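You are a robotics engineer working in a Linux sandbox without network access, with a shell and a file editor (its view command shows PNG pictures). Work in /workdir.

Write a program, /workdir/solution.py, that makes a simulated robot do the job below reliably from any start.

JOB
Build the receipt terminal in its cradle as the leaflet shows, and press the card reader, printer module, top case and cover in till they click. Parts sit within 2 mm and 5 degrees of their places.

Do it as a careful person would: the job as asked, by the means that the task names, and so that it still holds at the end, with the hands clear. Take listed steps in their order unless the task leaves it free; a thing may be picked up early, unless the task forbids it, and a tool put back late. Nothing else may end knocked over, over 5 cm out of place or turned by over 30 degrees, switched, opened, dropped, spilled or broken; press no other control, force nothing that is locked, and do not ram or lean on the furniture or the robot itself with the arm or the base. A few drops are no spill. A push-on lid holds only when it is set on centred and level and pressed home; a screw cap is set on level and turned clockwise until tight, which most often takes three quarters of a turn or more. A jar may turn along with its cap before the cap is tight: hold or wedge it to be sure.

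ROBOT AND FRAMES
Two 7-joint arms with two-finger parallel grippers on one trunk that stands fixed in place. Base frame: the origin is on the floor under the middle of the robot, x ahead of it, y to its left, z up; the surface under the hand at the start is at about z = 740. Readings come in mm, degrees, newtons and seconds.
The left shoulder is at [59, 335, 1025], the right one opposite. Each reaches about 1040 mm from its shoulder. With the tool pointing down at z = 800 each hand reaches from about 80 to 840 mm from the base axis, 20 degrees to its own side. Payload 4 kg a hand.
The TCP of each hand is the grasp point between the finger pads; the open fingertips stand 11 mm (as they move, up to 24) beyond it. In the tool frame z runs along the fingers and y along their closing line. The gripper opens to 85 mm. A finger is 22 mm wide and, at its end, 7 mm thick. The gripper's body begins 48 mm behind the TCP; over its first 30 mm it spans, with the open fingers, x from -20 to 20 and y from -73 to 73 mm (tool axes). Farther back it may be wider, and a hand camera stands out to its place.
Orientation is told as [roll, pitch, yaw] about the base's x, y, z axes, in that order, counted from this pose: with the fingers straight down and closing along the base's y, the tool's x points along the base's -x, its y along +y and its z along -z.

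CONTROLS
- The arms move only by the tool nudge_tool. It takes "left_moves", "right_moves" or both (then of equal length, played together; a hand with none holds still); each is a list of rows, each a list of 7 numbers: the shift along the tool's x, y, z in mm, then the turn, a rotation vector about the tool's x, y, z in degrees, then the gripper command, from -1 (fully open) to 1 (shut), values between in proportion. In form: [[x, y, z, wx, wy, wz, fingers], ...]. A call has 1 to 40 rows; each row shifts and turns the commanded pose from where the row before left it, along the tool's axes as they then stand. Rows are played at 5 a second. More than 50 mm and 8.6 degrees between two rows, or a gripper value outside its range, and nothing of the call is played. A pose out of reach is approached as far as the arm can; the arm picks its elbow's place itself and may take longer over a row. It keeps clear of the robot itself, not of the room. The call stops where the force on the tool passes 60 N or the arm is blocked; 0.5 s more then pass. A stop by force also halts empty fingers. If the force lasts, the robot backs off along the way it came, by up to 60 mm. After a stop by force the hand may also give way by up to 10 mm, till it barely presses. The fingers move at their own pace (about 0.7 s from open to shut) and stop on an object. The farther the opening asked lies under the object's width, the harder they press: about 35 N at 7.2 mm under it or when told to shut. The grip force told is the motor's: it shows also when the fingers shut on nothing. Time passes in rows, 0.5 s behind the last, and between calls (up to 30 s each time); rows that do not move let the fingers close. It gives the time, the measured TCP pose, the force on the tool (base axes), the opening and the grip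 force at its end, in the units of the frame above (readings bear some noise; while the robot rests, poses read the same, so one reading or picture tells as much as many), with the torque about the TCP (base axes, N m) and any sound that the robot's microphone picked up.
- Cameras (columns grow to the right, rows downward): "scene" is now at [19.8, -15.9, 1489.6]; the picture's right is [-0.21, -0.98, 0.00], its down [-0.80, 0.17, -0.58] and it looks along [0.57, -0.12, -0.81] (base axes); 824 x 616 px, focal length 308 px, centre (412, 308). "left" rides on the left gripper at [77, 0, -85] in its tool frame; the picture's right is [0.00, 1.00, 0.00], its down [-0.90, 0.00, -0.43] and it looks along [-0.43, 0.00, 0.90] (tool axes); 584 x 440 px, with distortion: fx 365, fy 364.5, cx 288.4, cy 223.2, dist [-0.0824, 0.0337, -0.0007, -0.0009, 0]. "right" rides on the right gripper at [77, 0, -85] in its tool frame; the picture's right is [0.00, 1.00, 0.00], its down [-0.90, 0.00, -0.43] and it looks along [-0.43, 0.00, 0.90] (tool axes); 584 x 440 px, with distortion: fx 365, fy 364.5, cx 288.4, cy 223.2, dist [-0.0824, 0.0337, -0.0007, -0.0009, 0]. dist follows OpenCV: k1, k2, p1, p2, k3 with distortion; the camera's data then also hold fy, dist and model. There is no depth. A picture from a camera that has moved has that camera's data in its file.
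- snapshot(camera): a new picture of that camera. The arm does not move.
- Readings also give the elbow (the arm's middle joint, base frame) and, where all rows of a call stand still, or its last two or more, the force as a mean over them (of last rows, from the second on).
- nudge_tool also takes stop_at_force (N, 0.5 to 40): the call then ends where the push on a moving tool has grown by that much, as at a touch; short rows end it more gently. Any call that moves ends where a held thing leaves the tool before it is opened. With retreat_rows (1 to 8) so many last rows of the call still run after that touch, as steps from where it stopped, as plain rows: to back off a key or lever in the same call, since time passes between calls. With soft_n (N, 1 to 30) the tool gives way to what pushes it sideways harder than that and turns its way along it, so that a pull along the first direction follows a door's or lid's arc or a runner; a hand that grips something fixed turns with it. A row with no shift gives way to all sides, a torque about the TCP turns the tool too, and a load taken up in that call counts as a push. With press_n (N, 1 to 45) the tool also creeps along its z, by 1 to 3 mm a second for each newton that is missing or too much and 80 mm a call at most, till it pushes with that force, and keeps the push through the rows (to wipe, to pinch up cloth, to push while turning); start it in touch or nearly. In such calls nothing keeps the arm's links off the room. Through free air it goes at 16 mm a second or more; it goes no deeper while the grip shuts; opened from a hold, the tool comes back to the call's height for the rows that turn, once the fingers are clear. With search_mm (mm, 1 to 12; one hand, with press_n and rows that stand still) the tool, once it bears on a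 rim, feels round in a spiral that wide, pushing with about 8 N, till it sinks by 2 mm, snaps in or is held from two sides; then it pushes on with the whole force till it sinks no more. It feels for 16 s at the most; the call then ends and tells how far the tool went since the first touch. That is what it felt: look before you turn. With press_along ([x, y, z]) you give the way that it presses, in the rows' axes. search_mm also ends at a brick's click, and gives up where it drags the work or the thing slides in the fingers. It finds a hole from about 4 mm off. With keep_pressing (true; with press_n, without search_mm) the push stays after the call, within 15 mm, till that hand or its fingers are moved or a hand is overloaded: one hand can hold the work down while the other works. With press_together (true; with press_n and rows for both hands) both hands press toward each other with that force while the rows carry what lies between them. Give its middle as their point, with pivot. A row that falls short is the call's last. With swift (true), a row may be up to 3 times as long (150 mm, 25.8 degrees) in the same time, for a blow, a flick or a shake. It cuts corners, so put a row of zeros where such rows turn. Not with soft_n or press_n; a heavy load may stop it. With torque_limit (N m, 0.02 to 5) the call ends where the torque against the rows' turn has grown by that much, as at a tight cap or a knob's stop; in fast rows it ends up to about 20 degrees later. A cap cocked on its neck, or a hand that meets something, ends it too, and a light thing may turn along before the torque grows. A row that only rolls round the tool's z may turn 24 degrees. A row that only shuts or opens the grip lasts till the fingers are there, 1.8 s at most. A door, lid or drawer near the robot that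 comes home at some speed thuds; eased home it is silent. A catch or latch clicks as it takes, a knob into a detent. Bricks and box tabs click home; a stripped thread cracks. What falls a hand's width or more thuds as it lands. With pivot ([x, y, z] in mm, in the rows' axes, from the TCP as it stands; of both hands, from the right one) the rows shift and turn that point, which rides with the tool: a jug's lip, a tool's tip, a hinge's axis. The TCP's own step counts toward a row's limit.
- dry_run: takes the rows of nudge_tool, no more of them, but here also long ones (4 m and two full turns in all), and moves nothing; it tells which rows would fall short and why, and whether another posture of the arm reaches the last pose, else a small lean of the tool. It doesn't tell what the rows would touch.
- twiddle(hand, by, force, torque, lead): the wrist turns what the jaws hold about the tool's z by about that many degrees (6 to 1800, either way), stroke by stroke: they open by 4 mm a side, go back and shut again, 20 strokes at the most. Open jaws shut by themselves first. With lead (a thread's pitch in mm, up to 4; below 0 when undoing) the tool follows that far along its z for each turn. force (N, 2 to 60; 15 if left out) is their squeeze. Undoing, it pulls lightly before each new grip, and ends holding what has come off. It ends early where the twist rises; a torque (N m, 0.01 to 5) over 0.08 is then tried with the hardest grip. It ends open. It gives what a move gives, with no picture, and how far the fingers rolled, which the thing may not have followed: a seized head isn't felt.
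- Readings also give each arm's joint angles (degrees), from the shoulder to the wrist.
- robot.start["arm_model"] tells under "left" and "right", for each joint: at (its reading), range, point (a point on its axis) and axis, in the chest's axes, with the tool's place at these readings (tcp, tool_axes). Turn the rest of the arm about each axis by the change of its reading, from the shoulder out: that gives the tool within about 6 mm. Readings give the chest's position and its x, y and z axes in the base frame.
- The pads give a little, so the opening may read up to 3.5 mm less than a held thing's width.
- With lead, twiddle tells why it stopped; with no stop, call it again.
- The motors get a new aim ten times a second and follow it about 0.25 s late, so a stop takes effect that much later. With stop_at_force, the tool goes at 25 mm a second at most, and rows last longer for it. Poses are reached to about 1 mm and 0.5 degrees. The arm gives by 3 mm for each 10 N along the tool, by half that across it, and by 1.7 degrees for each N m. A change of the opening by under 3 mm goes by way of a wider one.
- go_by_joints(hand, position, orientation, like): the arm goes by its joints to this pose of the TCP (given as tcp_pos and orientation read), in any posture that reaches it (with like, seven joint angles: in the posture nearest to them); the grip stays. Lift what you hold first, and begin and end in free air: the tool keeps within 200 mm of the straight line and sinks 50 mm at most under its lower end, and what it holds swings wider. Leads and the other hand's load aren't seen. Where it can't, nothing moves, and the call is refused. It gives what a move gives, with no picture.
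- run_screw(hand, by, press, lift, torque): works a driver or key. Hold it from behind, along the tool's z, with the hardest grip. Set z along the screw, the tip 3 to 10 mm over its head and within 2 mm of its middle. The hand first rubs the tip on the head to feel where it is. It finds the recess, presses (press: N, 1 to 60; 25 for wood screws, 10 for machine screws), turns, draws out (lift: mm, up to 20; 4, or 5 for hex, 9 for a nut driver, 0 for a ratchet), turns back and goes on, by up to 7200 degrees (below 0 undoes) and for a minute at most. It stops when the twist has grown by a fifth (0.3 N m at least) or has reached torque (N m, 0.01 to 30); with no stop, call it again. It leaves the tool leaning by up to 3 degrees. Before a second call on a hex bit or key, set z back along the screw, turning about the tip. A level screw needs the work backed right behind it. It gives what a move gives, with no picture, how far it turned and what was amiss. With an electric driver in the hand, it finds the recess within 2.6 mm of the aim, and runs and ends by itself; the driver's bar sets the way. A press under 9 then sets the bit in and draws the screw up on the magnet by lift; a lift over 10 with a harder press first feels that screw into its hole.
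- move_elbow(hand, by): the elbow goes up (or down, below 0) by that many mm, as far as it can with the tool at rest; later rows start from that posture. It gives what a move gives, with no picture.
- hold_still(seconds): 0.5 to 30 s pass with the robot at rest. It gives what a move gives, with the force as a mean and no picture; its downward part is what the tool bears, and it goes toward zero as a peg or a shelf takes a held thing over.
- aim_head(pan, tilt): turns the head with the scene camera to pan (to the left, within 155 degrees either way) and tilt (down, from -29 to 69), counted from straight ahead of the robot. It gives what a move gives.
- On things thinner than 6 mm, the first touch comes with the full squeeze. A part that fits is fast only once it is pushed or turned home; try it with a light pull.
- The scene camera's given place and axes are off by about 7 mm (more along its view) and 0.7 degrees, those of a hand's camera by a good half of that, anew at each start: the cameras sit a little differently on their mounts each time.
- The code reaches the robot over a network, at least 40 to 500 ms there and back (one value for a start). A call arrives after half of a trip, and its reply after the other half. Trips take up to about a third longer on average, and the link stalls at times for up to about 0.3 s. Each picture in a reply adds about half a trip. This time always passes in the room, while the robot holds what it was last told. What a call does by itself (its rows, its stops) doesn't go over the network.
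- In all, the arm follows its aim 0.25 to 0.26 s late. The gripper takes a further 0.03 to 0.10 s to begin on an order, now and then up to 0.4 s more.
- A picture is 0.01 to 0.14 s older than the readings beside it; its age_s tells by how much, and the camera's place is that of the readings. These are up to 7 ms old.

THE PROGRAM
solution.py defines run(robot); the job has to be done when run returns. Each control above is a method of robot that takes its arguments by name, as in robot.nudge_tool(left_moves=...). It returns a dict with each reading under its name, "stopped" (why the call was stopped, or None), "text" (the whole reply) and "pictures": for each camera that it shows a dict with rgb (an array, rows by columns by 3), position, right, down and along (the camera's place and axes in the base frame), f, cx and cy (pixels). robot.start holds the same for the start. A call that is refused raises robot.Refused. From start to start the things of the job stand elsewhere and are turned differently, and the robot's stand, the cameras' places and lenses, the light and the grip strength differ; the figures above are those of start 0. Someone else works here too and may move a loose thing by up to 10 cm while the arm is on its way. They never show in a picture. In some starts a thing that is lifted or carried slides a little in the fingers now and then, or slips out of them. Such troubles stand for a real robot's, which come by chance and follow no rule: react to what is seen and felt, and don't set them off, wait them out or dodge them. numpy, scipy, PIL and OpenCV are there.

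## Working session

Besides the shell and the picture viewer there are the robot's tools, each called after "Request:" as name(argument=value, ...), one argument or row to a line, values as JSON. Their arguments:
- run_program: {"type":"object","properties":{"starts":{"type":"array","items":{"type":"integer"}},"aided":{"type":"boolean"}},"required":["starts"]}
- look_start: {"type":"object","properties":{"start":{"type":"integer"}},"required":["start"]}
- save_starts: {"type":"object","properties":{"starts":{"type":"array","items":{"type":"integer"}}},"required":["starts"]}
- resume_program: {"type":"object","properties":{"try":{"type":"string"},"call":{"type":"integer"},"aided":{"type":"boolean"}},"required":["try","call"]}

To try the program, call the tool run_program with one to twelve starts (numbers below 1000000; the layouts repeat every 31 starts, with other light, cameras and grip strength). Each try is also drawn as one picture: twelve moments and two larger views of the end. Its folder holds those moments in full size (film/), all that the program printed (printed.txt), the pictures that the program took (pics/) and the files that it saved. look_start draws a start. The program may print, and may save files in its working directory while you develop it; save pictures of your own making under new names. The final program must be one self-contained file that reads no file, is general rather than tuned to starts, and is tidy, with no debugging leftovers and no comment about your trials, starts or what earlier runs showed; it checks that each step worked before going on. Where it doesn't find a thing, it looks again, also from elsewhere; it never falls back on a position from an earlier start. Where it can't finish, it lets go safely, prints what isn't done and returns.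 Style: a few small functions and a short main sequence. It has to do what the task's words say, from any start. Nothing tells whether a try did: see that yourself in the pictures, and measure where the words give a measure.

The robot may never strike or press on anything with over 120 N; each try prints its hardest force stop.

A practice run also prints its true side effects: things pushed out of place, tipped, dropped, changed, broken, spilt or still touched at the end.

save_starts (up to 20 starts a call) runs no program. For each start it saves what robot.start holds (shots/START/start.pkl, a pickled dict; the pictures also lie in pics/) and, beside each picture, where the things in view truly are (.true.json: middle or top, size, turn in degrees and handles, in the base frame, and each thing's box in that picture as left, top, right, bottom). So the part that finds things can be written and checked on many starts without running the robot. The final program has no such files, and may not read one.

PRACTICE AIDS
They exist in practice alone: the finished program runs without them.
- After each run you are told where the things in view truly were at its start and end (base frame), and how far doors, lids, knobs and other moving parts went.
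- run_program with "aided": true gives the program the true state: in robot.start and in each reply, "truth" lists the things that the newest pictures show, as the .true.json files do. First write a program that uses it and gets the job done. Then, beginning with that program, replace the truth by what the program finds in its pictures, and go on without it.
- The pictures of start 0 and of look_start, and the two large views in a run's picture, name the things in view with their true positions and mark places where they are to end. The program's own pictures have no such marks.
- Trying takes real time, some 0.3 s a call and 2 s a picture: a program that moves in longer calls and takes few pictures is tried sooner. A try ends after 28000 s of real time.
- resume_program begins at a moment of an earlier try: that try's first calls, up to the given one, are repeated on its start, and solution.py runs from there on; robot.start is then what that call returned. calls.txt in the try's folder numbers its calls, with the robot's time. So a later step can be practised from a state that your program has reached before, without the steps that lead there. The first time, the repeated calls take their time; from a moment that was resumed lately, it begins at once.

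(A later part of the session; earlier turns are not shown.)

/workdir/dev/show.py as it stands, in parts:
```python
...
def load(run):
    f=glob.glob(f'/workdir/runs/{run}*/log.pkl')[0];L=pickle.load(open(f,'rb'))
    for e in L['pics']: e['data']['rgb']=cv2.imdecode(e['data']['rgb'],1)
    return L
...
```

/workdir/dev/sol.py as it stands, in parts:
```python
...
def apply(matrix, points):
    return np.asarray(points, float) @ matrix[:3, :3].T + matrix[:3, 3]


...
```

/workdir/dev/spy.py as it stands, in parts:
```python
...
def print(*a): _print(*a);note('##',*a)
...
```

```bash
cd /workdir; cat dev/sum.sh; for s in 87 88 89 90 91 92; do echo == $s; grep -n -E '^##|^inspect' runs/032_start$s/trace.txt | awk '/paper roll/{f=1} f' | cut -c1-190; done
```

```text
#!/bin/bash
# compact per-part summary of a run
for d in /workdir/runs/$1*; do echo "== $(basename $d)"; python - $d <<'P'
import sys,re
out=''
for l in open(sys.argv[1]+'/trace.txt'):
    l=re.sub(r'np.float64\(([^)]*)\),?',r'\1',l);l=re.sub(r'\[ +','[',re.sub(r' +',' ',l.strip()));n=[float(x) for m in re.findall(r'\[([^\]]*)\]',l) for x in m.split()] if not l[:1].isdigit() and not l.startswith('##') else []
    f=lambda *k:','.join(f'{n[i]:.1f}' for i in k)
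    if l.startswith('## plan'): w=l.split(' Grip')[0].split();out+=f"\n{w[2][:5]} {w[-2][0]}{w[-1]} {'' if l.endswith('seat') else 'STAGE'+l.split('Grip')[1]}"
    elif l.startswith('## Starting again: dropped on'): pass
    elif l.startswith('##'): out+='\n  '+l
    elif l.startswith('in hand') and (max(map(abs,n[:3]))>.7 or max(map(abs,n[3:]))>1.2 or float(l.split()[-1])<.5): out+=f' SLID({f(0,1,2,3,4,5)} s{l.split()[-1]})'
    elif l.startswith('askewno'): out+=f" #{l.split()[1]}p{l.split()[3]}"
    elif l.startswith('askew'): out+=f" ASKEW({f(0,1,2,3,4,5) if n else ''} m{l.split()[-1]})"
    elif l.startswith('level'): out+=f' lv{l.split()[-1]}'
    elif l.startswith('lowered'): out+=f' L({f(2,3,4)})'+'!'*l.endswith('True')
    elif l.startswith(('pushed','fingertips')): out+=(f' F({f(2)})' if l[0]=='f' else ' P')+'!'*l.endswith('True')
    elif l.startswith('inspect'): out+=f" I({f(0,1,2)} t{max(map(abs,n[3:6])):.1f} s{l.split('] ')[1].split()[0]} c{f(6,7)})"
    elif l.startswith('spotted') and float(l.split()[-1])<.62 or l.startswith('close') and .45<float(l.split()[-1])<.65: out+='\n  '+l
print(out)
P
done
== 87
703:## plan paper roll right 3 Grip [ 0  0 20] 1 [ 3. -3.  0.] [ 0. -4.  0.] seat
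740:## OFF -1
750:inspect paper roll [ 0.14  2.31  0.52  0.21  0.   -0.34] 0.95 case [ 0.52 -0.41  0.    0.    0.    0.1 ]
751:## centre 175 Grip(tips=(6.5, 0, 26), axis=1, width=57, lean=24, cost=60, up=(0, 0, 1)) [  0.04884413 -19.9999403    0.        ]
774:inspect paper roll [ 0.14  1.88  0.23  0.34  0.   -0.27] 0.95 case [ 0.7  -0.21  0.    0.    0.    0.25]
784:## plan cover right 1 Grip [ 0  0 26] 1 [ 0. -0.  0.] [ 0. -0.  0.] seat
833:inspect cover [-0.64 -0.08 -0.04  0.02 -0.    0.38] 0.94 case [ 0.58 -0.07  0.    0.    0.    0.12]
834:## The terminal is built.
== 88
468:## plan paper roll left 7 Grip [ 0  0 20] 1 [ 7. -3.  0.] [ 0. -8.  0.] seat
497:## OFF -1
507:inspect paper roll [ 0.31  2.03  0.7  -0.22  0.    0.41] 0.93 case [-0.15  0.47  0.    0.    0.   -0.24]
508:## centre 136 Grip(tips=(6.5, 0, 26), axis=1, width=57, lean=24, cost=60, up=(0, 0, 1)) [ -0.07385698 -19.99986357   0.        ]
524:inspect paper roll [ 0.18  0.53  0.85  0.26 -0.    0.04] 0.76 case [-0.07  0.64  0.    0.    0.   -0.22]
534:## plan cover right 15 Grip [ 0  0 26] 1 [ 16. -12.   0.] [ -0. -20.   0.] seat
571:inspect cover [ 0.07  0.59  0.42  0.05  0.32 -0.06] 0.95 case [-0.11 -0.2   0.    0.    0.   -0.1 ]
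572:## The terminal is built.
== 89
500:## plan paper roll left 8 Grip [ 0  0 20] 1 [-8. -1.  0.] [ 0. -8.  0.] seat
506:## Starting again: the fingers met something at the paper roll.
533:## plan paper roll left 18 Grip [ 0  0 20] 1 [-6. -6.  0.] [ 0. -8.  0.] seat
566:## OFF -1
576:inspect paper roll [-0.15 -2.14  0.23  0.19  0.    0.2 ] 1.0 case [ 0.82  0.58  0.    0.    0.   -0.06]
577:## centre 166 Grip(tips=(6.5, 0, 26), axis=1, width=57, lean=24, cost=60, up=(0, 0, 1)) [ -0.05624056 -23.99993405   0.        ]
599:inspect paper roll [-0.12 -0.85  0.28  0.17  0.    0.2 ] 0.95 case [ 0.73  0.62  0.    0.    0.   -0.01]
610:## plan cover right 3 Grip [ 0  0 26] 1 [-2. -3.  0.] [-0. -4.  0.] seat
657:## Starting again: the case had ridden up on the cradle.
675:## in place cover
699:## Starting again: the case had ridden up on the cradle.
718:## in place cover
742:## Starting again: the case had ridden up on the cradle.
760:## in place cover
783:## Starting again: the case had ridden up on the cradle.
801:## in place cover
809:inspect cover [ 0.53  0.72 -0.05 -0.11 -0.05  0.2 ] 0.93 case [ 0.21  0.07  0.    0.    0.   -0.36]
810:## The terminal is built.
== 90
459:## plan paper roll right 15 Grip [ 0  0 20] 1 [-16.  11.   0.] [  0. -20.   0.] seat
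492:## OFF 1
502:inspect paper roll [ 0.21 -2.1   0.78  0.21 -0.   -0.03] 1.0 case [-0.28  0.33  0.    0.    0.    0.14]
503:## centre 156 Grip(tips=(6.5, 0, 26), axis=1, width=57, lean=24, cost=60, up=(0, 0, 1)) [  0.07843938 -19.99984612   0.        ]
525:inspect paper roll [ 0.05 -1.19  0.97  0.21  0.   -0.15] 0.91 case [-0.38 -0.6   0.    0.    0.    0.04]
534:## plan cover right 14 Grip [ 0  0 26] 1 [-11. -12.   0.] [  0. -16.   0.] seat
571:inspect cover [-0.04  0.12  0.45 -0.13  0.37  0.01] 0.97 case [-0.38 -0.6   0.    0.    0.    0.04]
572:## The terminal is built.
== 91
508:## plan paper roll right 20 Grip [ 0  0 20] 1 [ 12. -16.   0.] [  0. -20.   0.] seat
542:## OFF 1
552:inspect paper roll [ 0.17 -1.2   0.51  0.33  0.   -0.32] 0.98 case [-0.19  0.01  0.    0.    0.    0.53]
561:## plan cover right 14 Grip [ 0  0 26] 1 [  5. -15.   0.] [  0. -16.   0.] seat
601:inspect cover [ 1.04  0.7  -0.08  0.12  0.2   0.47] 0.95 case [-0.19 -0.25  0.    0.    0.    0.11]
602:## The terminal is built.
== 92
420:## plan paper roll left 12 Grip [ 0  0 20] 1 [-14.   7.   0.] [  0. -16.   0.] seat
449:## OFF 1
459:inspect paper roll [-0.05  0.81  0.21  0.38  0.    0.15] 0.96 case [ 0.26 -0.12  0.    0.    0.    0.04]
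469:## plan cover right 0 Grip [ 0  0 26] 1 [ 0. -0.  0.] [ 0. -0.  0.] seat
502:inspect cover [-0.07  0.06  0.22 -0.07  0.39 -0.35] 0.94 case [-0.16 -0.56  0.    0.    0.    0.25]
503:## The terminal is built.
```

```bash
cd /workdir; sed -n '736,776p' runs/032_start87/trace.txt | cut -c1-200; echo; sed -n '610,810p' runs/032_start89/trace.txt | cut -c1-170 | head -120
```

```text
584 r 1 673.6 -43.1 804.2 | -0.2 3.7 179.8 F 0.5 0.3 -0.1 w 57.4  
585 r 1 673.6 -43.1 804.2 | -0.2 3.7 179.8 F -0.3 1.2 -0.7 w 57.4  
586 r 1 673.4 -43.1 804.9 | -0.1 3.7 179.8 F 0.7 0.2 0.2 w 57.4  
587 r 1 673.9 -42.3 804.3 | -0.1 3.7 179.8 F 0.3 0.3 -0.3 w 57.4  
## OFF -1
588 r 1 673.9 -42.5 804.3 | -0.1 4.2 179.8 F -0.6 -0.4 -0.1 w 64.0  
589 r 6 673.9 -42.0 848.7 | -0.1 4.2 179.8 F -0.6 0.4 -0.4 w 64.0  
590 r 7 681.6 -25.8 907.9 | 1.8 3.0 -128.8 F 0.5 -0.5 -0.1 w 84.9  
592 pic 117 right [681.3 -25.5 907.9] F [0.02, 0.04, 0.05]
593 r 15 651.9 -35.5 908.0 | 0.2 0.2 -9.3 F -0.6 -0.5 0.1 w 84.9  
595 pic 118 right [652.1 -35.5 907.7] F [-0.06, 0.03, -0.04]
   fit 166 pic 117 CASE [-0.3  -0.22  0.    0.    0.   -0.01] s 0.77
   fit 167 pic 117 CASE [ 0.27 -0.53 -1.09 -0.28  0.48  0.14] s 0.79
   fit 168 pic 117 ROLL [ 0.14  2.31  0.52  0.21  0.   -0.34] s 0.95
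inspect paper roll [ 0.14  2.31  0.52  0.21  0.   -0.34] 0.95 case [ 0.52 -0.41  0.    0.    0.    0.1 ]
## centre 175 Grip(tips=(6.5, 0, 26), axis=1, width=57, lean=24, cost=60, up=(0, 0, 1)) [  0.04884413 -19.9999403    0.        ]
596 r 13 402.3 -438.7 960.0 | -0.1 0.1 -39.9 F 0.3 0.0 -0.1 w 84.9  
597 l 15 671.9 -41.7 848.2 | 0.1 -20.0 -0.3 F -0.4 -0.2 0.0 w 68.0  
598 l 4 672.3 -40.8 810.8 | -0.2 -20.1 -0.2 F 0.4 1.0 0.6 w 68.0  
599 l 1 673.3 -40.0 812.3 | -0.2 -20.1 0.3 F -0.7 0.2 0.1 w 68.0  
600 l 1 673.3 -41.2 810.8 | 0.4 -19.6 0.1 F 0.0 -0.8 -0.1 w 68.0  
601 l 1 673.1 -39.7 812.4 | -0.2 -20.1 0.3 F -0.2 -0.1 -0.4 w 68.0  
602 l 1 673.2 -39.9 810.9 | -0.2 -20.1 0.3 F -0.3 0.3 -1.3 w 68.0  
603 l 8 stop_a=3 673.2 -39.9 803.9 | 0.2 -20.2 -0.1 F -0.2 0.2 0.3 w 68.0  
604 l 1 673.0 -40.9 805.4 | -0.2 -20.3 -0.1 F -0.4 -1.6 2.2 w 56.2  
605 l 1 672.9 -39.9 803.6 | 0.3 -19.7 -0.3 F -1.1 -0.3 0.7 w 64.8  
606 l 5 673.1 -41.1 849.6 | 0.3 -19.7 -0.3 F -0.1 0.0 -0.5 w 64.8  
607 l 16 402.0 441.7 963.5 | -0.1 0.0 40.0 F 0.4 -0.1 -0.8 w 64.8  
608 l 1 401.0 439.8 959.1 | 0.1 0.1 39.9 F -0.2 -0.6 0.1 w 64.8  
609 r 13 680.4 -23.1 905.8 | 1.4 2.4 -129.4 F -0.6 1.1 0.4 w 84.9  
610 r 1 681.0 -26.6 907.5 | 1.1 2.8 -129.4 F 0.5 0.1 -0.7 w 84.9  
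612 pic 119 right [681.1 -26.8 907.9] F [0.36, 0.04, 0.01]
613 r 16 652.9 -38.9 910.0 | 0.1 -0.1 -9.1 F 0.8 -0.6 0.5 w 84.9  
614 r 1 651.3 -36.7 905.7 | 0.1 -0.1 -9.2 F 0.0 -0.3 0.0 w 84.9  
616 pic 120 right [651.2 -36.6 906.6] F [-0.28, -0.23, 0.06]
   fit 169 pic 119 CASE [0.18 0.2  0.   0.   0.   0.14] s 0.78
   fit 170 pic 119 CASE [ 0.55 -0.39 -1.39 -0.58  0.49  0.21] s 0.78
   fit 171 pic 119 ROLL [ 0.14  1.88  0.23  0.34  0.   -0.27] s 0.95
inspect paper roll [ 0.14  1.88  0.23  0.34  0.   -0.27] 0.95 case [ 0.7  -0.21  0.    0.    0.    0.25]
617 r 17 722.7 -152.7 869.9 | -0.3 -0.1 -140.3 F 0.5 0.6 0.2 w 84.9  
618 r 1 720.5 -156.1 871.9 | 0.5 -0.1 -140.2 F -0.1 0.0 0.1 w 84.9  

## plan cover right 3 Grip [ 0  0 26] 1 [-2. -3.  0.] [-0. -4.  0.] seat
489 r 3 715.9 -156.2 874.4 | -0.1 -3.9 -35.9 F 0.8 0.2 1.2 w 56.1  
491 pic 104 right [ 715.9 -156.5  873.3] F [-0.07, 0.01, 0.0]
   fit 140 pic 104 COVER [ 0.3  -0.07  0.    0.    0.    0.  ] s 0.92
492 r 4 717.9 -157.2 806.5 | 0.0 -4.2 -35.7 F 0.8 -0.2 -0.7 w 41.9  
493 r 8 stop_a=6 716.8 -156.1 790.1 | 0.1 -4.2 -35.7 F -0.1 0.1 -0.2 w 41.9  
494 r 1 716.9 -157.8 790.3 | 0.1 -4.2 -35.7 F 1.1 0.7 0.1 w 41.9  
495 r 1 716.9 -158.0 790.4 | 0.1 -4.2 -35.7 F 0.7 0.4 0.6 w 32.2  
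497 pic 105 right [ 716.9 -158.   790.4] F [0.2, -0.09, 0.32]
   fit 141 pic 105 COVER [ 0.36 -0.73  0.    0.    0.   -0.54] s 0.66
   fit 142 pic 105 COVER [-0.69  0.11  0.86 -0.1   0.31  0.01] s 0.84
498 r 6 717.5 -159.6 875.3 | 0.0 -4.1 -35.8 F -0.7 0.5 0.3 w 32.2  
499 r 5 663.5 -39.8 874.5 | 0.0 -4.0 0.4 F -0.4 -0.7 -0.5 w 32.2  
500 r 7 stop_a=4 663.0 -38.6 849.4 | 0.1 -3.9 0.8 F 0.2 0.4 -1.1 w 32.2  
502 pic 106 right [663.1 -38.5 849.7] F [-0.1, -0.03, -0.3]
   fit 143 pic 106 COVER [-0.58  0.12  0.9  -0.17  0.24  0.05] s 0.82
   fit 144 pic 106 COVER [-0.65  0.1   0.96 -0.25  0.3   0.02] s 0.82
in hand [ 0.04 -0.01  0.1  -0.16 -0.01  0.01] 0.82
   fit 145 pic 106 COVER [ 0.09 -0.   -0.   -0.    0.    0.08] s 0.62
   held [ 0.09 -0.   -0.    0.    0.    0.08] [1.6]
503 r 1 665.9 -39.2 846.1 | 0.1 -4.4 0.3 F 0.7 0.8 -0.3 w 32.2  
504 r 25 stop_a=4 665.7 -38.9 821.6 | 0.1 -4.0 0.4 F -0.1 -0.7 2.1 w 32.2  
lowered cover [0 0] [ 1.09 -0.03  1.2  -0.    0.2   0.05] False
505 r 7 665.0 -39.3 820.6 | 0.0 -4.0 0.3 F -3.2 -1.2 -0.5 w 32.2  snap
pushed [665.   -39.3  820.6   -0.46 176.     0.02] True
506 r 1 666.0 -39.2 821.6 | 0.1 -4.0 0.3 F -0.3 -0.4 0.4 w 38.2  
507 r 6 666.7 -37.6 866.5 | 0.1 -4.1 0.3 F 0.1 -0.5 0.0 w 38.2  
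508 r 17 673.0 -24.4 918.4 | 1.3 2.8 -129.1 F 0.8 0.2 -0.4 w 85.3  
510 pic 107 right [673.1 -24.3 918. ] F [-0.02, -0.1, -0.27]
511 r 16 644.2 -36.5 918.6 | 0.2 -0.1 -8.8 F -0.8 0.5 0.3 w 85.3  
513 pic 108 right [644.  -36.4 917.7] F [-0.14, -0.14, 0.01]
   fit 146 pic 107 CASE [-0.28  0.47  0.    0.    0.   -0.37] s 0.78
   fit 147 pic 107 CASE [ 0.08  0.53 -2.34  0.35  1.05  0.05] s 0.93
514 r 5 469.8 -40.5 846.0 | 0.0 0.0 0.0 F 0.3 -0.2 0.1 w 0.0  
515 r 19 stop_a=4 470.6 -40.2 788.7 | 0.0 0.1 0.0 F -0.2 0.4 -1.2 w 0.0  
516 r 9 stop_a=6 479.8 -41.0 787.6 | -0.1 0.3 0.1 F -4.0 -1.5 2.5 w 0.0  
517 r 7 480.1 -39.3 844.1 | 0.0 0.1 0.0 F -0.7 -0.1 0.8 w 0.0  
518 r 12 400.2 -438.4 958.9 | 0.1 0.0 -39.8 F 0.4 0.0 0.2 w 0.0  
519 l 29 512.8 37.8 842.8 | -0.2 -0.1 -89.9 F -0.5 -0.5 0.6 w 0.0  
520 l 19 stop_a=4 510.5 37.2 787.6 | -0.3 -0.1 -89.9 F -0.1 -0.9 0.5 w 0.0  
521 l 19 stop_a=6 511.9 13.6 788.0 | -0.3 0.1 -89.8 F -1.1 4.1 0.7 w 0.0  
522 l 7 512.3 14.4 842.0 | -0.2 -0.1 -89.9 F 0.3 -0.4 1.1 w 0.0  
523 l 13 398.9 441.7 960.5 | -0.1 -0.3 -89.9 F -0.3 0.7 -0.7 w 0.0  
524 r 29 508.4 -117.3 844.5 | 0.3 0.1 90.0 F -0.2 0.0 0.7 w 0.0  
525 r 19 stop_a=4 510.0 -116.8 789.6 | 0.3 0.1 90.0 F 0.7 -0.5 0.3 w 0.0  
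526 r 19 stop_a=6 509.4 -93.1 788.8 | 0.3 0.2 89.9 F -0.3 -3.6 0.1 w 0.0  
527 r 7 508.5 -93.7 844.6 | 0.3 0.1 90.0 F 0.1 0.6 -0.1 w 0.0  
## Starting again: the case had ridden up on the cradle.
530 r 18 671.7 -28.3 871.4 | 1.3 2.8 -129.0 F 0.4 0.1 0.1 w 85.2  
532 pic 109 right [671.5 -28.1 871.7] F [0.15, -0.05, -0.1]
533 r 16 648.3 -36.4 871.6 | 0.1 -0.2 -8.8 F -0.4 0.2 -0.5 w 85.2  
535 pic 110 right [648.1 -36.3 871.2] F [0.05, -0.02, -0.12]
   fit 148 pic 109 COVER [-2.12 -0.52  0.    0.    0.   -0.09] s 0.52
   fit 149 pic 109 COVER [ 2.08  1.83  0.    0.    0.   -0.11] s 0.57
   fit 150 pic 109 COVER [-0.03 -0.03  0.    0.    0.   -0.05] s 0.59
close cover [663.28 -39.75 740.     0.     0.    -0.16] 0.18
536 r 8 641.4 1.9 934.6 | 2.9 0.4 -69.0 F 0.0 0.6 -0.3 w 85.2  
538 pic 111 right [641.5   1.8 934.9] F [0.02, -0.1, 0.11]
539 r 23 681.7 -84.6 934.5 | 0.3 0.2 110.7 F 0.8 -0.2 -0.4 w 85.2  
541 pic 112 right [681.6 -84.5 934.5] F [-0.11, 0.05, 0.04]
   askewno 2 pics 109
askew cover [665.55 -39.44 770.47   0.07   0.32  -0.25] 0.9
   fit 151 pic 109 COVER [-2.41  0.38  0.    0.    0.    0.12] s 0.35
   fit 152 pic 109 COVER [2.39 1.48 0.   0.   0.   0.15] s 0.55
level [663.23 -39.07 740.     0.     0.    -0.13] 0.04
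## in place cover
542 r 16 673.7 -23.2 919.3 | 1.4 2.9 -128.7 F 0.0 -0.3 -0.8 w 85.2  
544 pic 113 right [673.7 -23.3 919.2] F [0.03, 0.12, -0.02]
545 r 15 642.6 -36.8 916.4 | 0.0 -0.2 -8.9 F -0.7 0.6 0.2 w 85.2  
547 pic 114 right [642.7 -36.5 916.1] F [0.07, -0.04, -0.15]
   fit 153 pic 113 CASE [-0.61  0.44  0.    0.    0.   -0.36] s 0.74
   fit 154 pic 113 CASE [-0.14  0.58 -1.92  0.26  0.73  0.07] s 0.92
548 r 5 472.7 -40.5 842.9 | -0.1 0.1 0.1 F -0.1 -1.0 -0.4 w 0.0  
549 r 19 stop_a=4 470.8 -40.0 788.1 | -0.1 0.0 0.1 F -0.3 -0.1 -0.7 w 0.0  
550 r 9 stop_a=6 479.6 -39.2 788.3 | -0.1 0.2 0.2 F -5.5 0.8 1.2 w 0.0  
551 r 7 481.3 -39.6 844.3 | 0.0 0.0 0.0 F -0.4 -0.3 0.4 w 0.0  
552 r 12 402.7 -439.8 958.7 | 0.1 0.1 -39.6 F -0.4 -0.4 0.6 w 0.0  
553 r 1 399.4 -440.3 960.9 | 0.1 0.1 -40.1 F 0.3 0.0 0.6 w 0.0  
554 l 11 512.1 38.3 842.3 | 0.1 0.1 -89.8 F -0.4 -0.3 -0.1 w 0.0  
555 l 19 stop_a=4 512.2 39.2 790.0 | 0.1 0.1 -89.8 F -0.4 -0.5 -0.1 w 0.0  
556 l 19 stop_a=6 512.7 13.5 788.8 | 0.1 0.2 -89.8 F -1.7 4.0 0.8 w 0.0  
557 l 7 511.4 14.5 843.3 | 0.2 0.1 -89.8 F 0.5 -0.9 0.1 w 0.0  
558 l 13 397.7 440.6 958.0 | 0.2 0.0 -89.8 F -0.2 0.8 -0.7 w 0.0  
559 l 1 401.1 440.1 961.1 | 0.1 0.1 -89.8 F 0.9 -0.3 0.2 w 0.0  
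560 r 29 509.5 -118.2 845.5 | 0.2 0.1 89.7 F 0.0 1.0 0.2 w 0.0  
561 r 19 stop_a=4 508.8 -118.0 790.0 | 0.3 0.1 89.7 F 0.1 0.3 0.5 w 0.0  
562 r 19 stop_a=6 509.2 -93.1 789.8 | 0.2 0.2 89.7 F -0.2 -3.1 0.2 w 0.0  
563 r 7 509.6 -94.8 846.3 | 0.2 0.0 89.8 F -0.2 0.2 0.9 w 0.0  
564 r 1 510.2 -93.5 843.8 | -0.2 0.0 89.8 F -0.1 -0.1 0.2 w 0.0  
## Starting again: the case had ridden up on the cradle.
567 r 18 671.1 -26.4 868.8 | 1.4 2.7 -128.9 F 0.1 -0.8 -0.8 w 84.8  
568 r 1 671.5 -27.9 872.2 | 1.0 2.4 -129.0 F 0.4 0.3 -0.3 w 84.8  
570 pic 115 right [671.6 -27.9 871.7] F [-0.06, -0.08, -0.01]
571 r 16 648.5 -35.4 872.2 | 0.2 -0.4 -9.0 F 0.3 -0.3 -0.1 w 84.8  
573 pic 116 right [648.5 -35.4 871.6] F [-0.03, 0.1, 0.25]
   fit 155 pic 115 COVER [-2.36 -0.58  0.    0.    0.   -0.08] s 0.46
   fit 156 pic 115 COVER [ 2.36  4.51  0.    0.    0.   -0.09] s 0.28
   fit 157 pic 115 COVER [-0.01  0.03  0.    0.    0.   -0.06] s 0.59
close cover [663.04 -39.81 740.     0.     0.    -0.16] 0.17
574 r 8 640.7 0.3 935.4 | 2.9 0.4 -69.0 F -0.2 -0.5 0.1 w 84.8  
576 pic 117 right [640.4   0.6 935.5] F [0.06, -0.06, 0.18]
577 r 23 680.6 -85.1 933.7 | 0.2 0.0 110.8 F -0.4 -0.8 0.5 w 84.8  
579 pic 118 right [680.7 -85.2 932.4] F [-0.07, -0.27, 0.2]
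   askewno 3 pics 115
askew cover [665.46 -39.36 770.06   0.1    0.15  -0.25] 0.89
   fit 158 pic 115 COVER [-2.35 -0.24  0.    0.    0.   -0.18] s 0.34
   fit 159 pic 115 COVER [ 2.33  0.37  0.    0.    0.   -0.2 ] s 0.56
level [663.18 -39.75 740.     0.     0.   179.55] 0.03
## in place cover
580 r 16 674.9 -24.7 918.4 | 1.3 2.8 -128.9 F 0.5 0.1 0.7 w 84.8  
582 pic 119 right [674.8 -24.5 917.3] F [-0.15, 0.07, 0.04]
583 r 15 643.4 -35.9 917.5 | 0.0 0.1 -8.8 F 0.2 -0.4 -0.4 w 84.8  
585 pic 120 right [643.4 -35.5 917.9] F [0.17, -0.07, -0.08]
   fit 160 pic 119 CASE [-0.77  0.45  0.    0.    0.   -0.45] s 0.78
   fit 161 pic 119 CASE [-0.27  0.59 -1.73  0.32  0.68  0.02] s 0.92
586 r 5 468.2 -41.2 844.6 | -0.1 -0.4 0.1 F 0.0 -1.1 0.7 w 0.0  
587 r 19 stop_a=4 469.9 -41.3 788.4 | -0.1 -0.1 0.1 F -0.2 -0.6 -0.3 w 0.0  
588 r 9 stop_a=6 479.7 -40.7 787.3 | -0.1 -0.1 0.1 F -0.8 0.3 0.4 w 0.0 FORCE 
589 r 7 474.9 -41.1 842.2 | -0.1 -0.1 0.0 F -0.6 -1.0 0.4 w 0.0  
590 r 12 400.4 -439.8 962.5 | 0.1 0.2 -40.2 F -0.4 -0.1 -0.7 w 0.0  
```

```bash
cd /workdir; cat > /tmp/t.py <<'EOF'
import sys,glob,pickle;sys.path.insert(0,'/workdir/dev')
from sol import *
rows=[]
for d in sorted(glob.glob('runs/0[23]*_start*')):
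    try: L=pickle.load(open(d+'/log.pkl','rb'))
    except Exception as e: continue
    F=L['fits']
    for a,b in zip(F,F[1:]):
        if a['shape']=='CASE' and b['shape']=='CASE' and a['pic']==b['pic'] and np.ravel(b['spread'])[2]==4:
            rise=apply(b['where'],[(x,y,8) for x in(-100,100) for y in (-40,40)])[:,2]-748
            rows.append((b['support']-a['support'],rise.max(),rise.min(),d[5:],a['pic'],a['support'],b['support']))
print(len(rows))
for r in sorted(rows,reverse=True)[:40]: print('%.2f max %.1f min %.1f %s %d %.2f %.2f'%r)
print()
for r in sorted(rows,key=lambda r:-r[1])[:25]: print('%.2f max %.1f min %.1f %s %d %.2f %.2f'%r)
EOF
python /tmp/t.py; sed -n '/plan printer/,/plan keypad/p' runs/032_start87/trace.txt | cut -c1-170 | grep -v '^   fit' | head -120
```

```text
409
0.45 max 10.8 min 0.4 027_start5 41 0.38 0.83
0.42 max 12.5 min 0.8 026_start69 57 0.39 0.81
0.41 max 11.6 min 0.1 027_start5 68 0.39 0.80
0.41 max 11.4 min 0.4 026_start23 44 0.41 0.82
0.40 max 11.4 min 0.4 026_start23 95 0.42 0.82
0.40 max 13.5 min -0.4 026_start23 116 0.40 0.80
0.40 max 11.1 min 0.1 027_start23 40 0.43 0.83
0.40 max 12.9 min 0.6 026_start23 84 0.45 0.85
0.34 max 10.6 min 0.4 026_start69 39 0.46 0.80
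0.33 max 11.7 min 0.0 026_start69 113 0.45 0.78
0.32 max 11.5 min 0.3 027_start23 87 0.50 0.83
0.31 max 10.3 min 0.4 026_start69 78 0.49 0.80
0.25 max 10.6 min 0.4 027_start23 67 0.59 0.85
0.17 max 1.5 min -1.4 032_start89 113 0.74 0.92
0.15 max 1.7 min -2.4 032_start89 107 0.78 0.93
0.15 max 1.8 min -1.8 032_start89 125 0.79 0.93
0.14 max 1.7 min -1.1 032_start89 119 0.78 0.92
0.10 max 0.4 min -1.5 031_start76 222 0.73 0.83
0.09 max 3.6 min -1.2 031_start78 199 0.81 0.90
0.08 max 3.5 min 1.8 032_start91 99 0.87 0.95
0.08 max 4.0 min 0.8 032_start92 90 0.81 0.89
0.08 max 1.3 min 0.3 032_start89 131 0.87 0.95
0.07 max 4.8 min 2.4 029_start74 85 0.91 0.98
0.07 max 8.5 min -4.6 029_start84 88 0.87 0.94
0.07 max 1.9 min -2.4 027_start5 100 0.79 0.85
0.05 max 5.7 min -2.6 031_start86 190 0.76 0.81
0.05 max 2.3 min 0.7 029_start83 82 0.77 0.81
0.04 max 3.7 min -0.3 031_start75 229 0.77 0.81
0.04 max 1.8 min -0.2 030_start82 213 0.79 0.83
0.04 max 2.8 min 0.3 029_start74 78 0.75 0.79
0.04 max 1.1 min -0.8 027_start5 134 0.72 0.76
0.04 max 3.2 min -1.8 029_start82 86 0.81 0.85
0.03 max 1.4 min -2.2 026_start69 152 0.78 0.82
0.03 max 1.9 min 0.4 030_start82 194 0.81 0.85
0.03 max 5.1 min -2.4 031_start76 176 0.78 0.82
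0.03 max 3.6 min -1.5 029_start80 67 0.82 0.86
0.03 max 5.6 min -1.6 032_start87 110 0.83 0.86
0.03 max 0.7 min -0.4 032_start90 56 0.77 0.80
0.03 max 1.7 min -0.7 031_start75 234 0.80 0.83
0.03 max 1.5 min -0.8 029_start84 60 0.78 0.81

0.40 max 13.5 min -0.4 026_start23 116 0.40 0.80
0.40 max 12.9 min 0.6 026_start23 84 0.45 0.85
0.42 max 12.5 min 0.8 026_start69 57 0.39 0.81
0.33 max 11.7 min 0.0 026_start69 113 0.45 0.78
0.41 max 11.6 min 0.1 027_start5 68 0.39 0.80
0.32 max 11.5 min 0.3 027_start23 87 0.50 0.83
0.40 max 11.4 min 0.4 026_start23 95 0.42 0.82
0.41 max 11.4 min 0.4 026_start23 44 0.41 0.82
0.40 max 11.1 min 0.1 027_start23 40 0.43 0.83
0.45 max 10.8 min 0.4 027_start5 41 0.38 0.83
0.25 max 10.6 min 0.4 027_start23 67 0.59 0.85
0.34 max 10.6 min 0.4 026_start69 39 0.46 0.80
0.31 max 10.3 min 0.4 026_start69 78 0.49 0.80
0.07 max 8.5 min -4.6 029_start84 88 0.87 0.94
0.03 max 6.1 min -0.2 030_start77 150 0.80 0.82
0.05 max 5.7 min -2.6 031_start86 190 0.76 0.81
0.00 max 5.7 min -0.8 029_start78 84 0.84 0.84
0.03 max 5.6 min -1.6 032_start87 110 0.83 0.86
0.02 max 5.2 min -2.1 029_start83 97 0.92 0.94
0.03 max 5.1 min -2.4 031_start76 176 0.78 0.82
0.01 max 5.1 min 0.9 031_start76 227 0.95 0.96
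-0.00 max 5.0 min -1.4 029_start80 81 0.93 0.93
-0.01 max 4.9 min -0.2 032_start90 82 0.87 0.86
0.02 max 4.9 min -1.1 032_start88 90 0.87 0.89
0.07 max 4.8 min 2.4 029_start74 85 0.91 0.98
## plan printer module left 6 Grip [ 1.5  0.  23. ] 1 [-4. -7.  0.] [ 0. -8.  0.] seat
215 l 16 577.4 300.5 843.3 | 0.1 7.6 152.6 F -0.8 0.0 -0.3 w 85.1  
217 pic 48 left [577.6 300.5 843.6] F [-0.18, 0.03, -0.07]
218 l 3 577.2 300.8 793.9 | 0.2 8.2 152.8 F -0.5 -0.4 -0.6 w 81.1  
219 l 8 stop_a=6 576.5 301.3 779.4 | 0.2 8.2 152.8 F -0.3 -0.1 -0.3 w 81.1  
220 l 1 578.4 300.3 781.5 | -0.3 8.1 152.2 F 0.0 0.3 -0.9 w 81.1  
221 l 1 577.4 299.6 781.7 | 0.4 7.9 152.3 F -0.2 -0.6 -0.2 w 81.1  
222 l 1 577.2 301.4 780.2 | -0.3 8.1 152.2 F 0.5 -0.9 -0.2 w 81.1  
223 l 1 577.4 301.3 780.6 | -0.2 8.1 152.2 F -0.1 0.4 0.1 w 71.0  
225 pic 49 left [577.4 301.3 780.6] F [0.03, -0.06, 0.14]
226 l 5 576.4 301.9 844.1 | -0.2 8.1 152.2 F 0.9 -0.4 -0.7 w 71.0  
227 l 9 664.1 -35.3 842.0 | -0.5 8.0 179.9 F -0.1 -0.8 -0.2 w 71.0  
228 l 1 663.2 -40.0 845.6 | 0.2 8.0 180.0 F 0.1 -0.7 -0.8 w 71.0  
229 l 7 stop_a=4 663.2 -41.4 822.6 | 0.2 8.0 180.0 F 0.6 0.4 0.0 w 71.0  
231 pic 50 left [663.3 -41.3 822.8] F [-0.05, -0.35, -0.31]
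in hand [ 0.16  0.11 -0.14  0.07 -0.14 -0.01] 0.53
   held [ 0.11  0.16  0.   -0.   -0.    0.04] [1.34]
232 l 2 662.4 -39.2 816.9 | -0.3 8.0 179.9 F -0.6 0.3 -0.3 w 71.0  
233 l 1 663.3 -39.1 817.0 | -0.3 8.0 179.4 F 0.8 0.2 0.0 w 71.0  
234 l 1 663.2 -39.1 818.0 | -0.3 8.6 179.9 F -0.1 0.0 -0.3 w 71.0  
235 l 26 stop_a=4 661.9 -38.8 798.0 | -0.4 8.1 179.3 F 0.7 0.1 0.5 w 71.0 FORCE 
lowered printer module [0 0] [-1.03  0.58  6.4   0.2  -0.   -0.41] False
236 l 1 662.1 -39.0 801.5 | -0.3 8.1 179.4 F -0.3 0.4 -0.7 w 71.0  
238 pic 51 left [662.6 -38.7 801.7] F [0.06, 0.26, -0.12]
in hand [ 0.12 -0.09  0.1   0.06 -0.26 -0.02] 0.61
   held [-0.03  0.03  0.   -0.   -0.    0.09] [1.37]
239 l 1 663.9 -38.7 800.5 | -0.3 8.1 179.9 F -0.5 -0.3 0.1 w 71.0  
240 l 1 662.6 -39.4 801.2 | 0.2 8.0 179.5 F -0.1 -0.1 -1.4 w 71.0  
241 l 9 stop_a=4 662.5 -39.5 792.9 | -0.2 8.1 179.5 F 0.6 0.5 -0.1 w 71.0  
lowered printer module [0 0] [-0.46 -0.23  1.3   0.   -0.   -0.14] False
242 l 7 662.6 -39.6 791.8 | -0.2 8.1 179.4 F 2.3 0.5 0.5 w 71.0  snap
pushed [ 662.6   -39.6   791.8  -179.39    0.92  -12.7 ] True
243 l 1 661.7 -40.7 791.4 | -0.2 8.1 179.9 F 1.1 0.7 0.5 w 77.1  pop
244 l 6 661.3 -40.0 837.3 | -0.2 8.1 179.9 F -0.1 -1.1 -0.3 w 77.1  
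245 l 1 642.4 -41.6 849.8 | -0.3 7.8 -179.7 F -1.0 1.0 1.1 w 0.2  
246 l 1 645.5 -38.8 852.5 | 0.2 8.3 -179.6 F 0.5 -0.7 -0.3 w 0.2  
247 l 3 646.2 -38.8 831.3 | 0.2 8.3 -179.6 F 0.8 -0.1 -0.8 w 0.2  
248 l 19 stop_a=3 646.6 -38.0 806.0 | 0.2 8.3 -179.7 F 0.3 -0.1 0.9 w 0.2  
fingertips [ 1.57 -1.09  0.29 -0.16  0.3  -0.25] False
249 l 7 646.7 -38.0 805.3 | 0.1 8.3 -179.6 F -1.0 -0.8 1.7 w 0.2  
pushed [646.7  -38.   805.3  179.46   0.62  13.02] False
250 l 13 648.2 -37.3 804.5 | 0.2 8.3 -179.6 F -0.8 -0.2 -0.4 w 0.2  
pushed [648.2  -37.3  804.5  179.36   0.6   13.01] False
251 l 5 646.6 -38.7 848.9 | 0.2 8.4 -179.7 F -0.3 -0.2 0.1 w 0.2  
252 l 8 657.9 -46.7 902.1 | -3.9 8.0 122.5 F 0.0 0.9 0.4 w 85.1  
254 pic 52 left [658.3 -46.9 902.3] F [-0.29, 0.01, -0.33]
255 l 15 638.5 -37.8 899.5 | -1.7 -2.3 3.2 F -0.7 0.8 -0.3 w 85.1  
257 pic 53 left [638.4 -38.1 899.6] F [0.11, 0.25, 0.04]
inspect printer module [ 3.11  0.51  0.52 -0.04 -7.    0.09] 0.6 case [ 0.49 -0.64  0.    0.    0.    0.04]
## Starting again: the printer module does not sit in its place.
260 l 15 397.1 440.0 959.2 | -0.3 0.0 39.8 F 0.4 0.1 0.7 w 85.1  
261 l 1 401.0 439.6 959.1 | 0.1 -0.4 40.3 F 0.4 0.2 -0.1 w 85.1  
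262 r 20 678.1 -29.3 868.3 | 0.1 -0.2 -129.1 F -0.3 0.0 0.7 w 85.3  
264 pic 54 right [677.8 -29.3 868.7] F [0.34, 0.0, -0.25]
265 r 16 648.5 -35.8 869.2 | 0.1 -0.1 -8.8 F 0.2 0.2 1.4 w 85.3  
267 pic 55 right [648.5 -35.9 869.1] F [-0.12, -0.09, -0.01]
close printer module [667.99 -41.93 740.     0.     0.     0.15] 0.42
268 r 8 641.0 1.5 931.7 | 2.9 0.3 -69.1 F -0.1 0.5 0.5 w 85.3  
270 pic 56 right [640.9   1.7 932. ] F [-0.3, 0.07, 0.07]
271 r 23 682.7 -84.6 932.9 | 0.1 -0.2 110.6 F 0.2 1.1 0.8 w 85.3  
273 pic 57 right [682.  -84.6 932.5] F [0.05, -0.02, -0.03]
   askewno 0 pics 54
askew printer module [670.07 -39.99 753.67  -0.11 -10.95   0.07] 0.7
level [667.61 -42.8  740.     0.     0.    -0.74] 0.43
## in place printer module
274 r 32 649.0 -41.4 852.8 | -0.2 -0.2 -0.2 F -1.0 -0.7 0.2 w 0.0  
275 r 3 649.3 -42.3 831.8 | -0.2 -0.2 -0.1 F 0.0 0.2 -0.2 w 0.0  
276 r 19 stop_a=3 649.7 -42.2 805.4 | -0.2 -0.2 -0.1 F 0.0 0.5 -0.1 w 0.0  
fingertips [-0.71 -1.76  0.9   0.2  -0.2   0.18] False
277 r 7 649.2 -41.0 804.5 | -0.2 -0.2 -0.1 F -0.5 0.5 0.1 w 0.0  
pushed [649.2  -41.   804.5    0.16 179.8   -0.31] False
278 r 13 649.6 -42.0 805.0 | -0.2 -0.2 -0.1 F 0.5 -1.1 -0.4 w 0.0  
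pushed [649.6  -42.   805.     0.16 179.8   -0.31] False
279 r 5 650.1 -40.8 851.6 | -0.2 -0.3 -0.1 F -0.5 0.2 -0.1 w 0.0  
280 r 17 672.2 -25.8 900.2 | 1.1 2.4 -129.2 F 0.0 -0.2 -0.6 w 84.8  
282 pic 58 right [672.6 -26.4 899.9] F [-0.01, 0.05, -0.16]
283 r 15 643.5 -36.7 902.7 | 0.0 -0.2 -8.8 F 0.0 -0.3 0.3 w 84.8  
285 pic 59 right [643.5 -36.4 902.4] F [0.01, 0.1, -0.14]
inspect printer module [ 0.05 -0.3   2.95 -1.86  0.53 -1.07] 0.48 case [ 0.58 -0.57  0.    0.    0.   -0.05]
## Starting again: the printer module does not sit in its place.
288 r 16 676.4 -27.5 868.6 | -0.1 0.2 -129.6 F -0.5 -0.8 0.0 w 84.8  
290 pic 60 right [676.2 -27.  869.1] F [-0.12, 0.08, -0.18]
291 r 16 647.7 -38.3 867.8 | 0.2 -0.2 -9.0 F -0.8 -1.1 -0.1 w 84.8  
293 pic 61 right [647.5 -38.2 867.3] F [0.06, -0.09, 0.01]
close printer module [664.33 -41.63 740.     0.     0.     0.83] 0.39
294 r 8 639.9 1.6 933.3 | 2.8 0.2 -69.0 F 0.3 0.1 0.2 w 84.8  
296 pic 62 right [640.1   1.3 933. ] F [0.0, 0.16, -0.04]
297 r 23 682.7 -87.2 934.4 | 0.0 0.1 111.0 F 0.0 0.2 -0.3 w 84.8  
299 pic 63 right [682.7 -87.  934.5] F [0.12, -0.2, -0.09]
   askewno 1 pics 60
askew printer module [671.34 -40.42 754.49   0.13 -20.59   0.13] 0.7
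level [668.42 -39.78 740.     0.     0.     0.3 ] 0.41
## plan printer module right 24 Grip [ 1.5  0.  23. ] 1 [ 0. -5.  0.] [ 0. 16. -0.] [365.02   0.48 740.     0.     0.     0.  ]
300 r 9 662.1 -41.8 867.9 | -0.3 4.3 180.0 F 0.6 0.0 0.6 w 84.8  
302 pic 64 right [662.2 -41.6 868.2] F [-0.12, 0.29, -0.19]
303 r 3 651.1 -39.2 827.3 | 0.1 4.6 -179.7 F -0.8 0.8 0.7 w 80.7  
304 r 17 stop_a=6 661.0 -40.0 796.5 | 0.1 4.5 -179.7 F -0.5 0.5 0.5 w 80.7  
305 r 1 662.3 -40.3 796.3 | 0.1 4.6 -179.7 F 0.2 0.3 -0.2 w 80.7  
306 r 1 662.2 -40.7 795.9 | 0.2 4.8 -179.7 F -0.1 0.0 0.7 w 71.1  
308 pic 65 right [662.2 -40.6 796.2] F [0.21, 0.21, 0.11]
309 r 4 663.1 -41.1 855.4 | 0.2 4.8 -179.8 F 0.8 -0.2 -1.4 w 71.1  
310 r 8 368.9 2.2 850.4 | 0.6 -16.3 -180.0 F -0.1 0.0 -0.4 w 71.1  
311 r 1 371.8 -0.2 851.1 | 0.6 -16.2 180.0 F -0.1 -0.2 -1.1 w 71.1  
312 r 13 stop_a=4 373.3 -1.5 803.1 | 0.6 -16.3 -180.0 F -0.4 -0.6 0.7 w 71.1  
314 pic 66 right [373.6  -1.5 803.7] F [0.19, -0.12, -0.4]
in hand [-0.46 -0.08 -0.26 -0.05  1.2   0.04] 0.57
   held [-0.29 -0.07  0.    0.   -0.   -0.02] [1.32]
315 r 5 stop_a=3 371.0 0.1 789.6 | 0.1 -16.8 -179.9 F -0.6 0.4 -1.2 w 70.8  
316 r 11 stop_a=2 371.5 1.1 782.1 | 0.1 -16.7 -179.8 F 0.3 0.0 0.2 w 70.8 FORCE 
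317 r 1 371.5 1.1 782.2 | 0.1 -16.7 -179.8 F -0.2 -0.1 -0.7 w 76.9  
318 r 6 384.5 0.8 826.8 | 0.1 -16.6 -179.9 F 1.1 -0.6 0.2 w 76.9  
321 r 3 382.8 1.7 850.6 | 0.1 -16.6 -179.8 F -0.4 0.2 -0.2 w 76.9  
322 r 13 400.6 -439.1 962.8 | 0.1 0.0 -179.9 F -0.8 0.0 0.4 w 76.9  
323 r 1 399.8 -439.9 959.4 | 0.0 0.0 -179.9 F 0.4 0.5 0.6 w 76.9  
324 l 12 370.2 -19.7 870.2 | -0.1 0.0 107.4 F -0.3 0.6 -0.3 w 85.1  
325 l 1 369.9 -16.1 869.6 | -0.1 0.0 107.4 F 0.9 -0.6 0.3 w 85.1  
327 pic 67 left [370.  -16.  869.5] F [0.06, -0.17, 0.03]
328 l 15 349.3 7.2 869.4 | 0.0 0.0 -12.5 F -0.9 -0.2 -1.0 w 85.1  
330 pic 68 left [349.3   7.3 869.3] F [-0.16, -0.08, 0.12]
close printer module [364.75   1.32 740.     0.     0.    -0.02] 0.76
```

```bash
cd /workdir; for d in runs/0[123]*_start*; do [ -f $d/trace.txt ] && awk -v d=$(basename $d) '/^## (plan|in place)/{p=$0} /^fingertips/{ if (p ~ /printer/) {f=1; printf "\n%s %s", d, $0} else f=0} /^pushed/{if(f) printf " P:%s", $NF} /^inspect/{if(f) printf " | %s", substr($0,23,50); f=0}' $d/trace.txt; done; echo; grep -c ' pop' runs/0[23]*/trace.txt | grep -v ':0'
```

```text
032_start87 fingertips [ 1.57 -1.09  0.29 -0.16  0.3  -0.25] False P:False P:False |  [ 3.11  0.51  0.52 -0.04 -7.    0.09] 0.6 case [ 
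032_start87 fingertips [-0.71 -1.76  0.9   0.2  -0.2   0.18] False P:False P:False |  [ 0.05 -0.3   2.95 -1.86  0.53 -1.07] 0.48 case [
runs/021_start51/trace.txt:1
runs/025_start69/trace.txt:1
runs/027_start5/trace.txt:1
runs/030_start82/trace.txt:5
runs/031_start86/trace.txt:2
runs/032_start87/trace.txt:1
```

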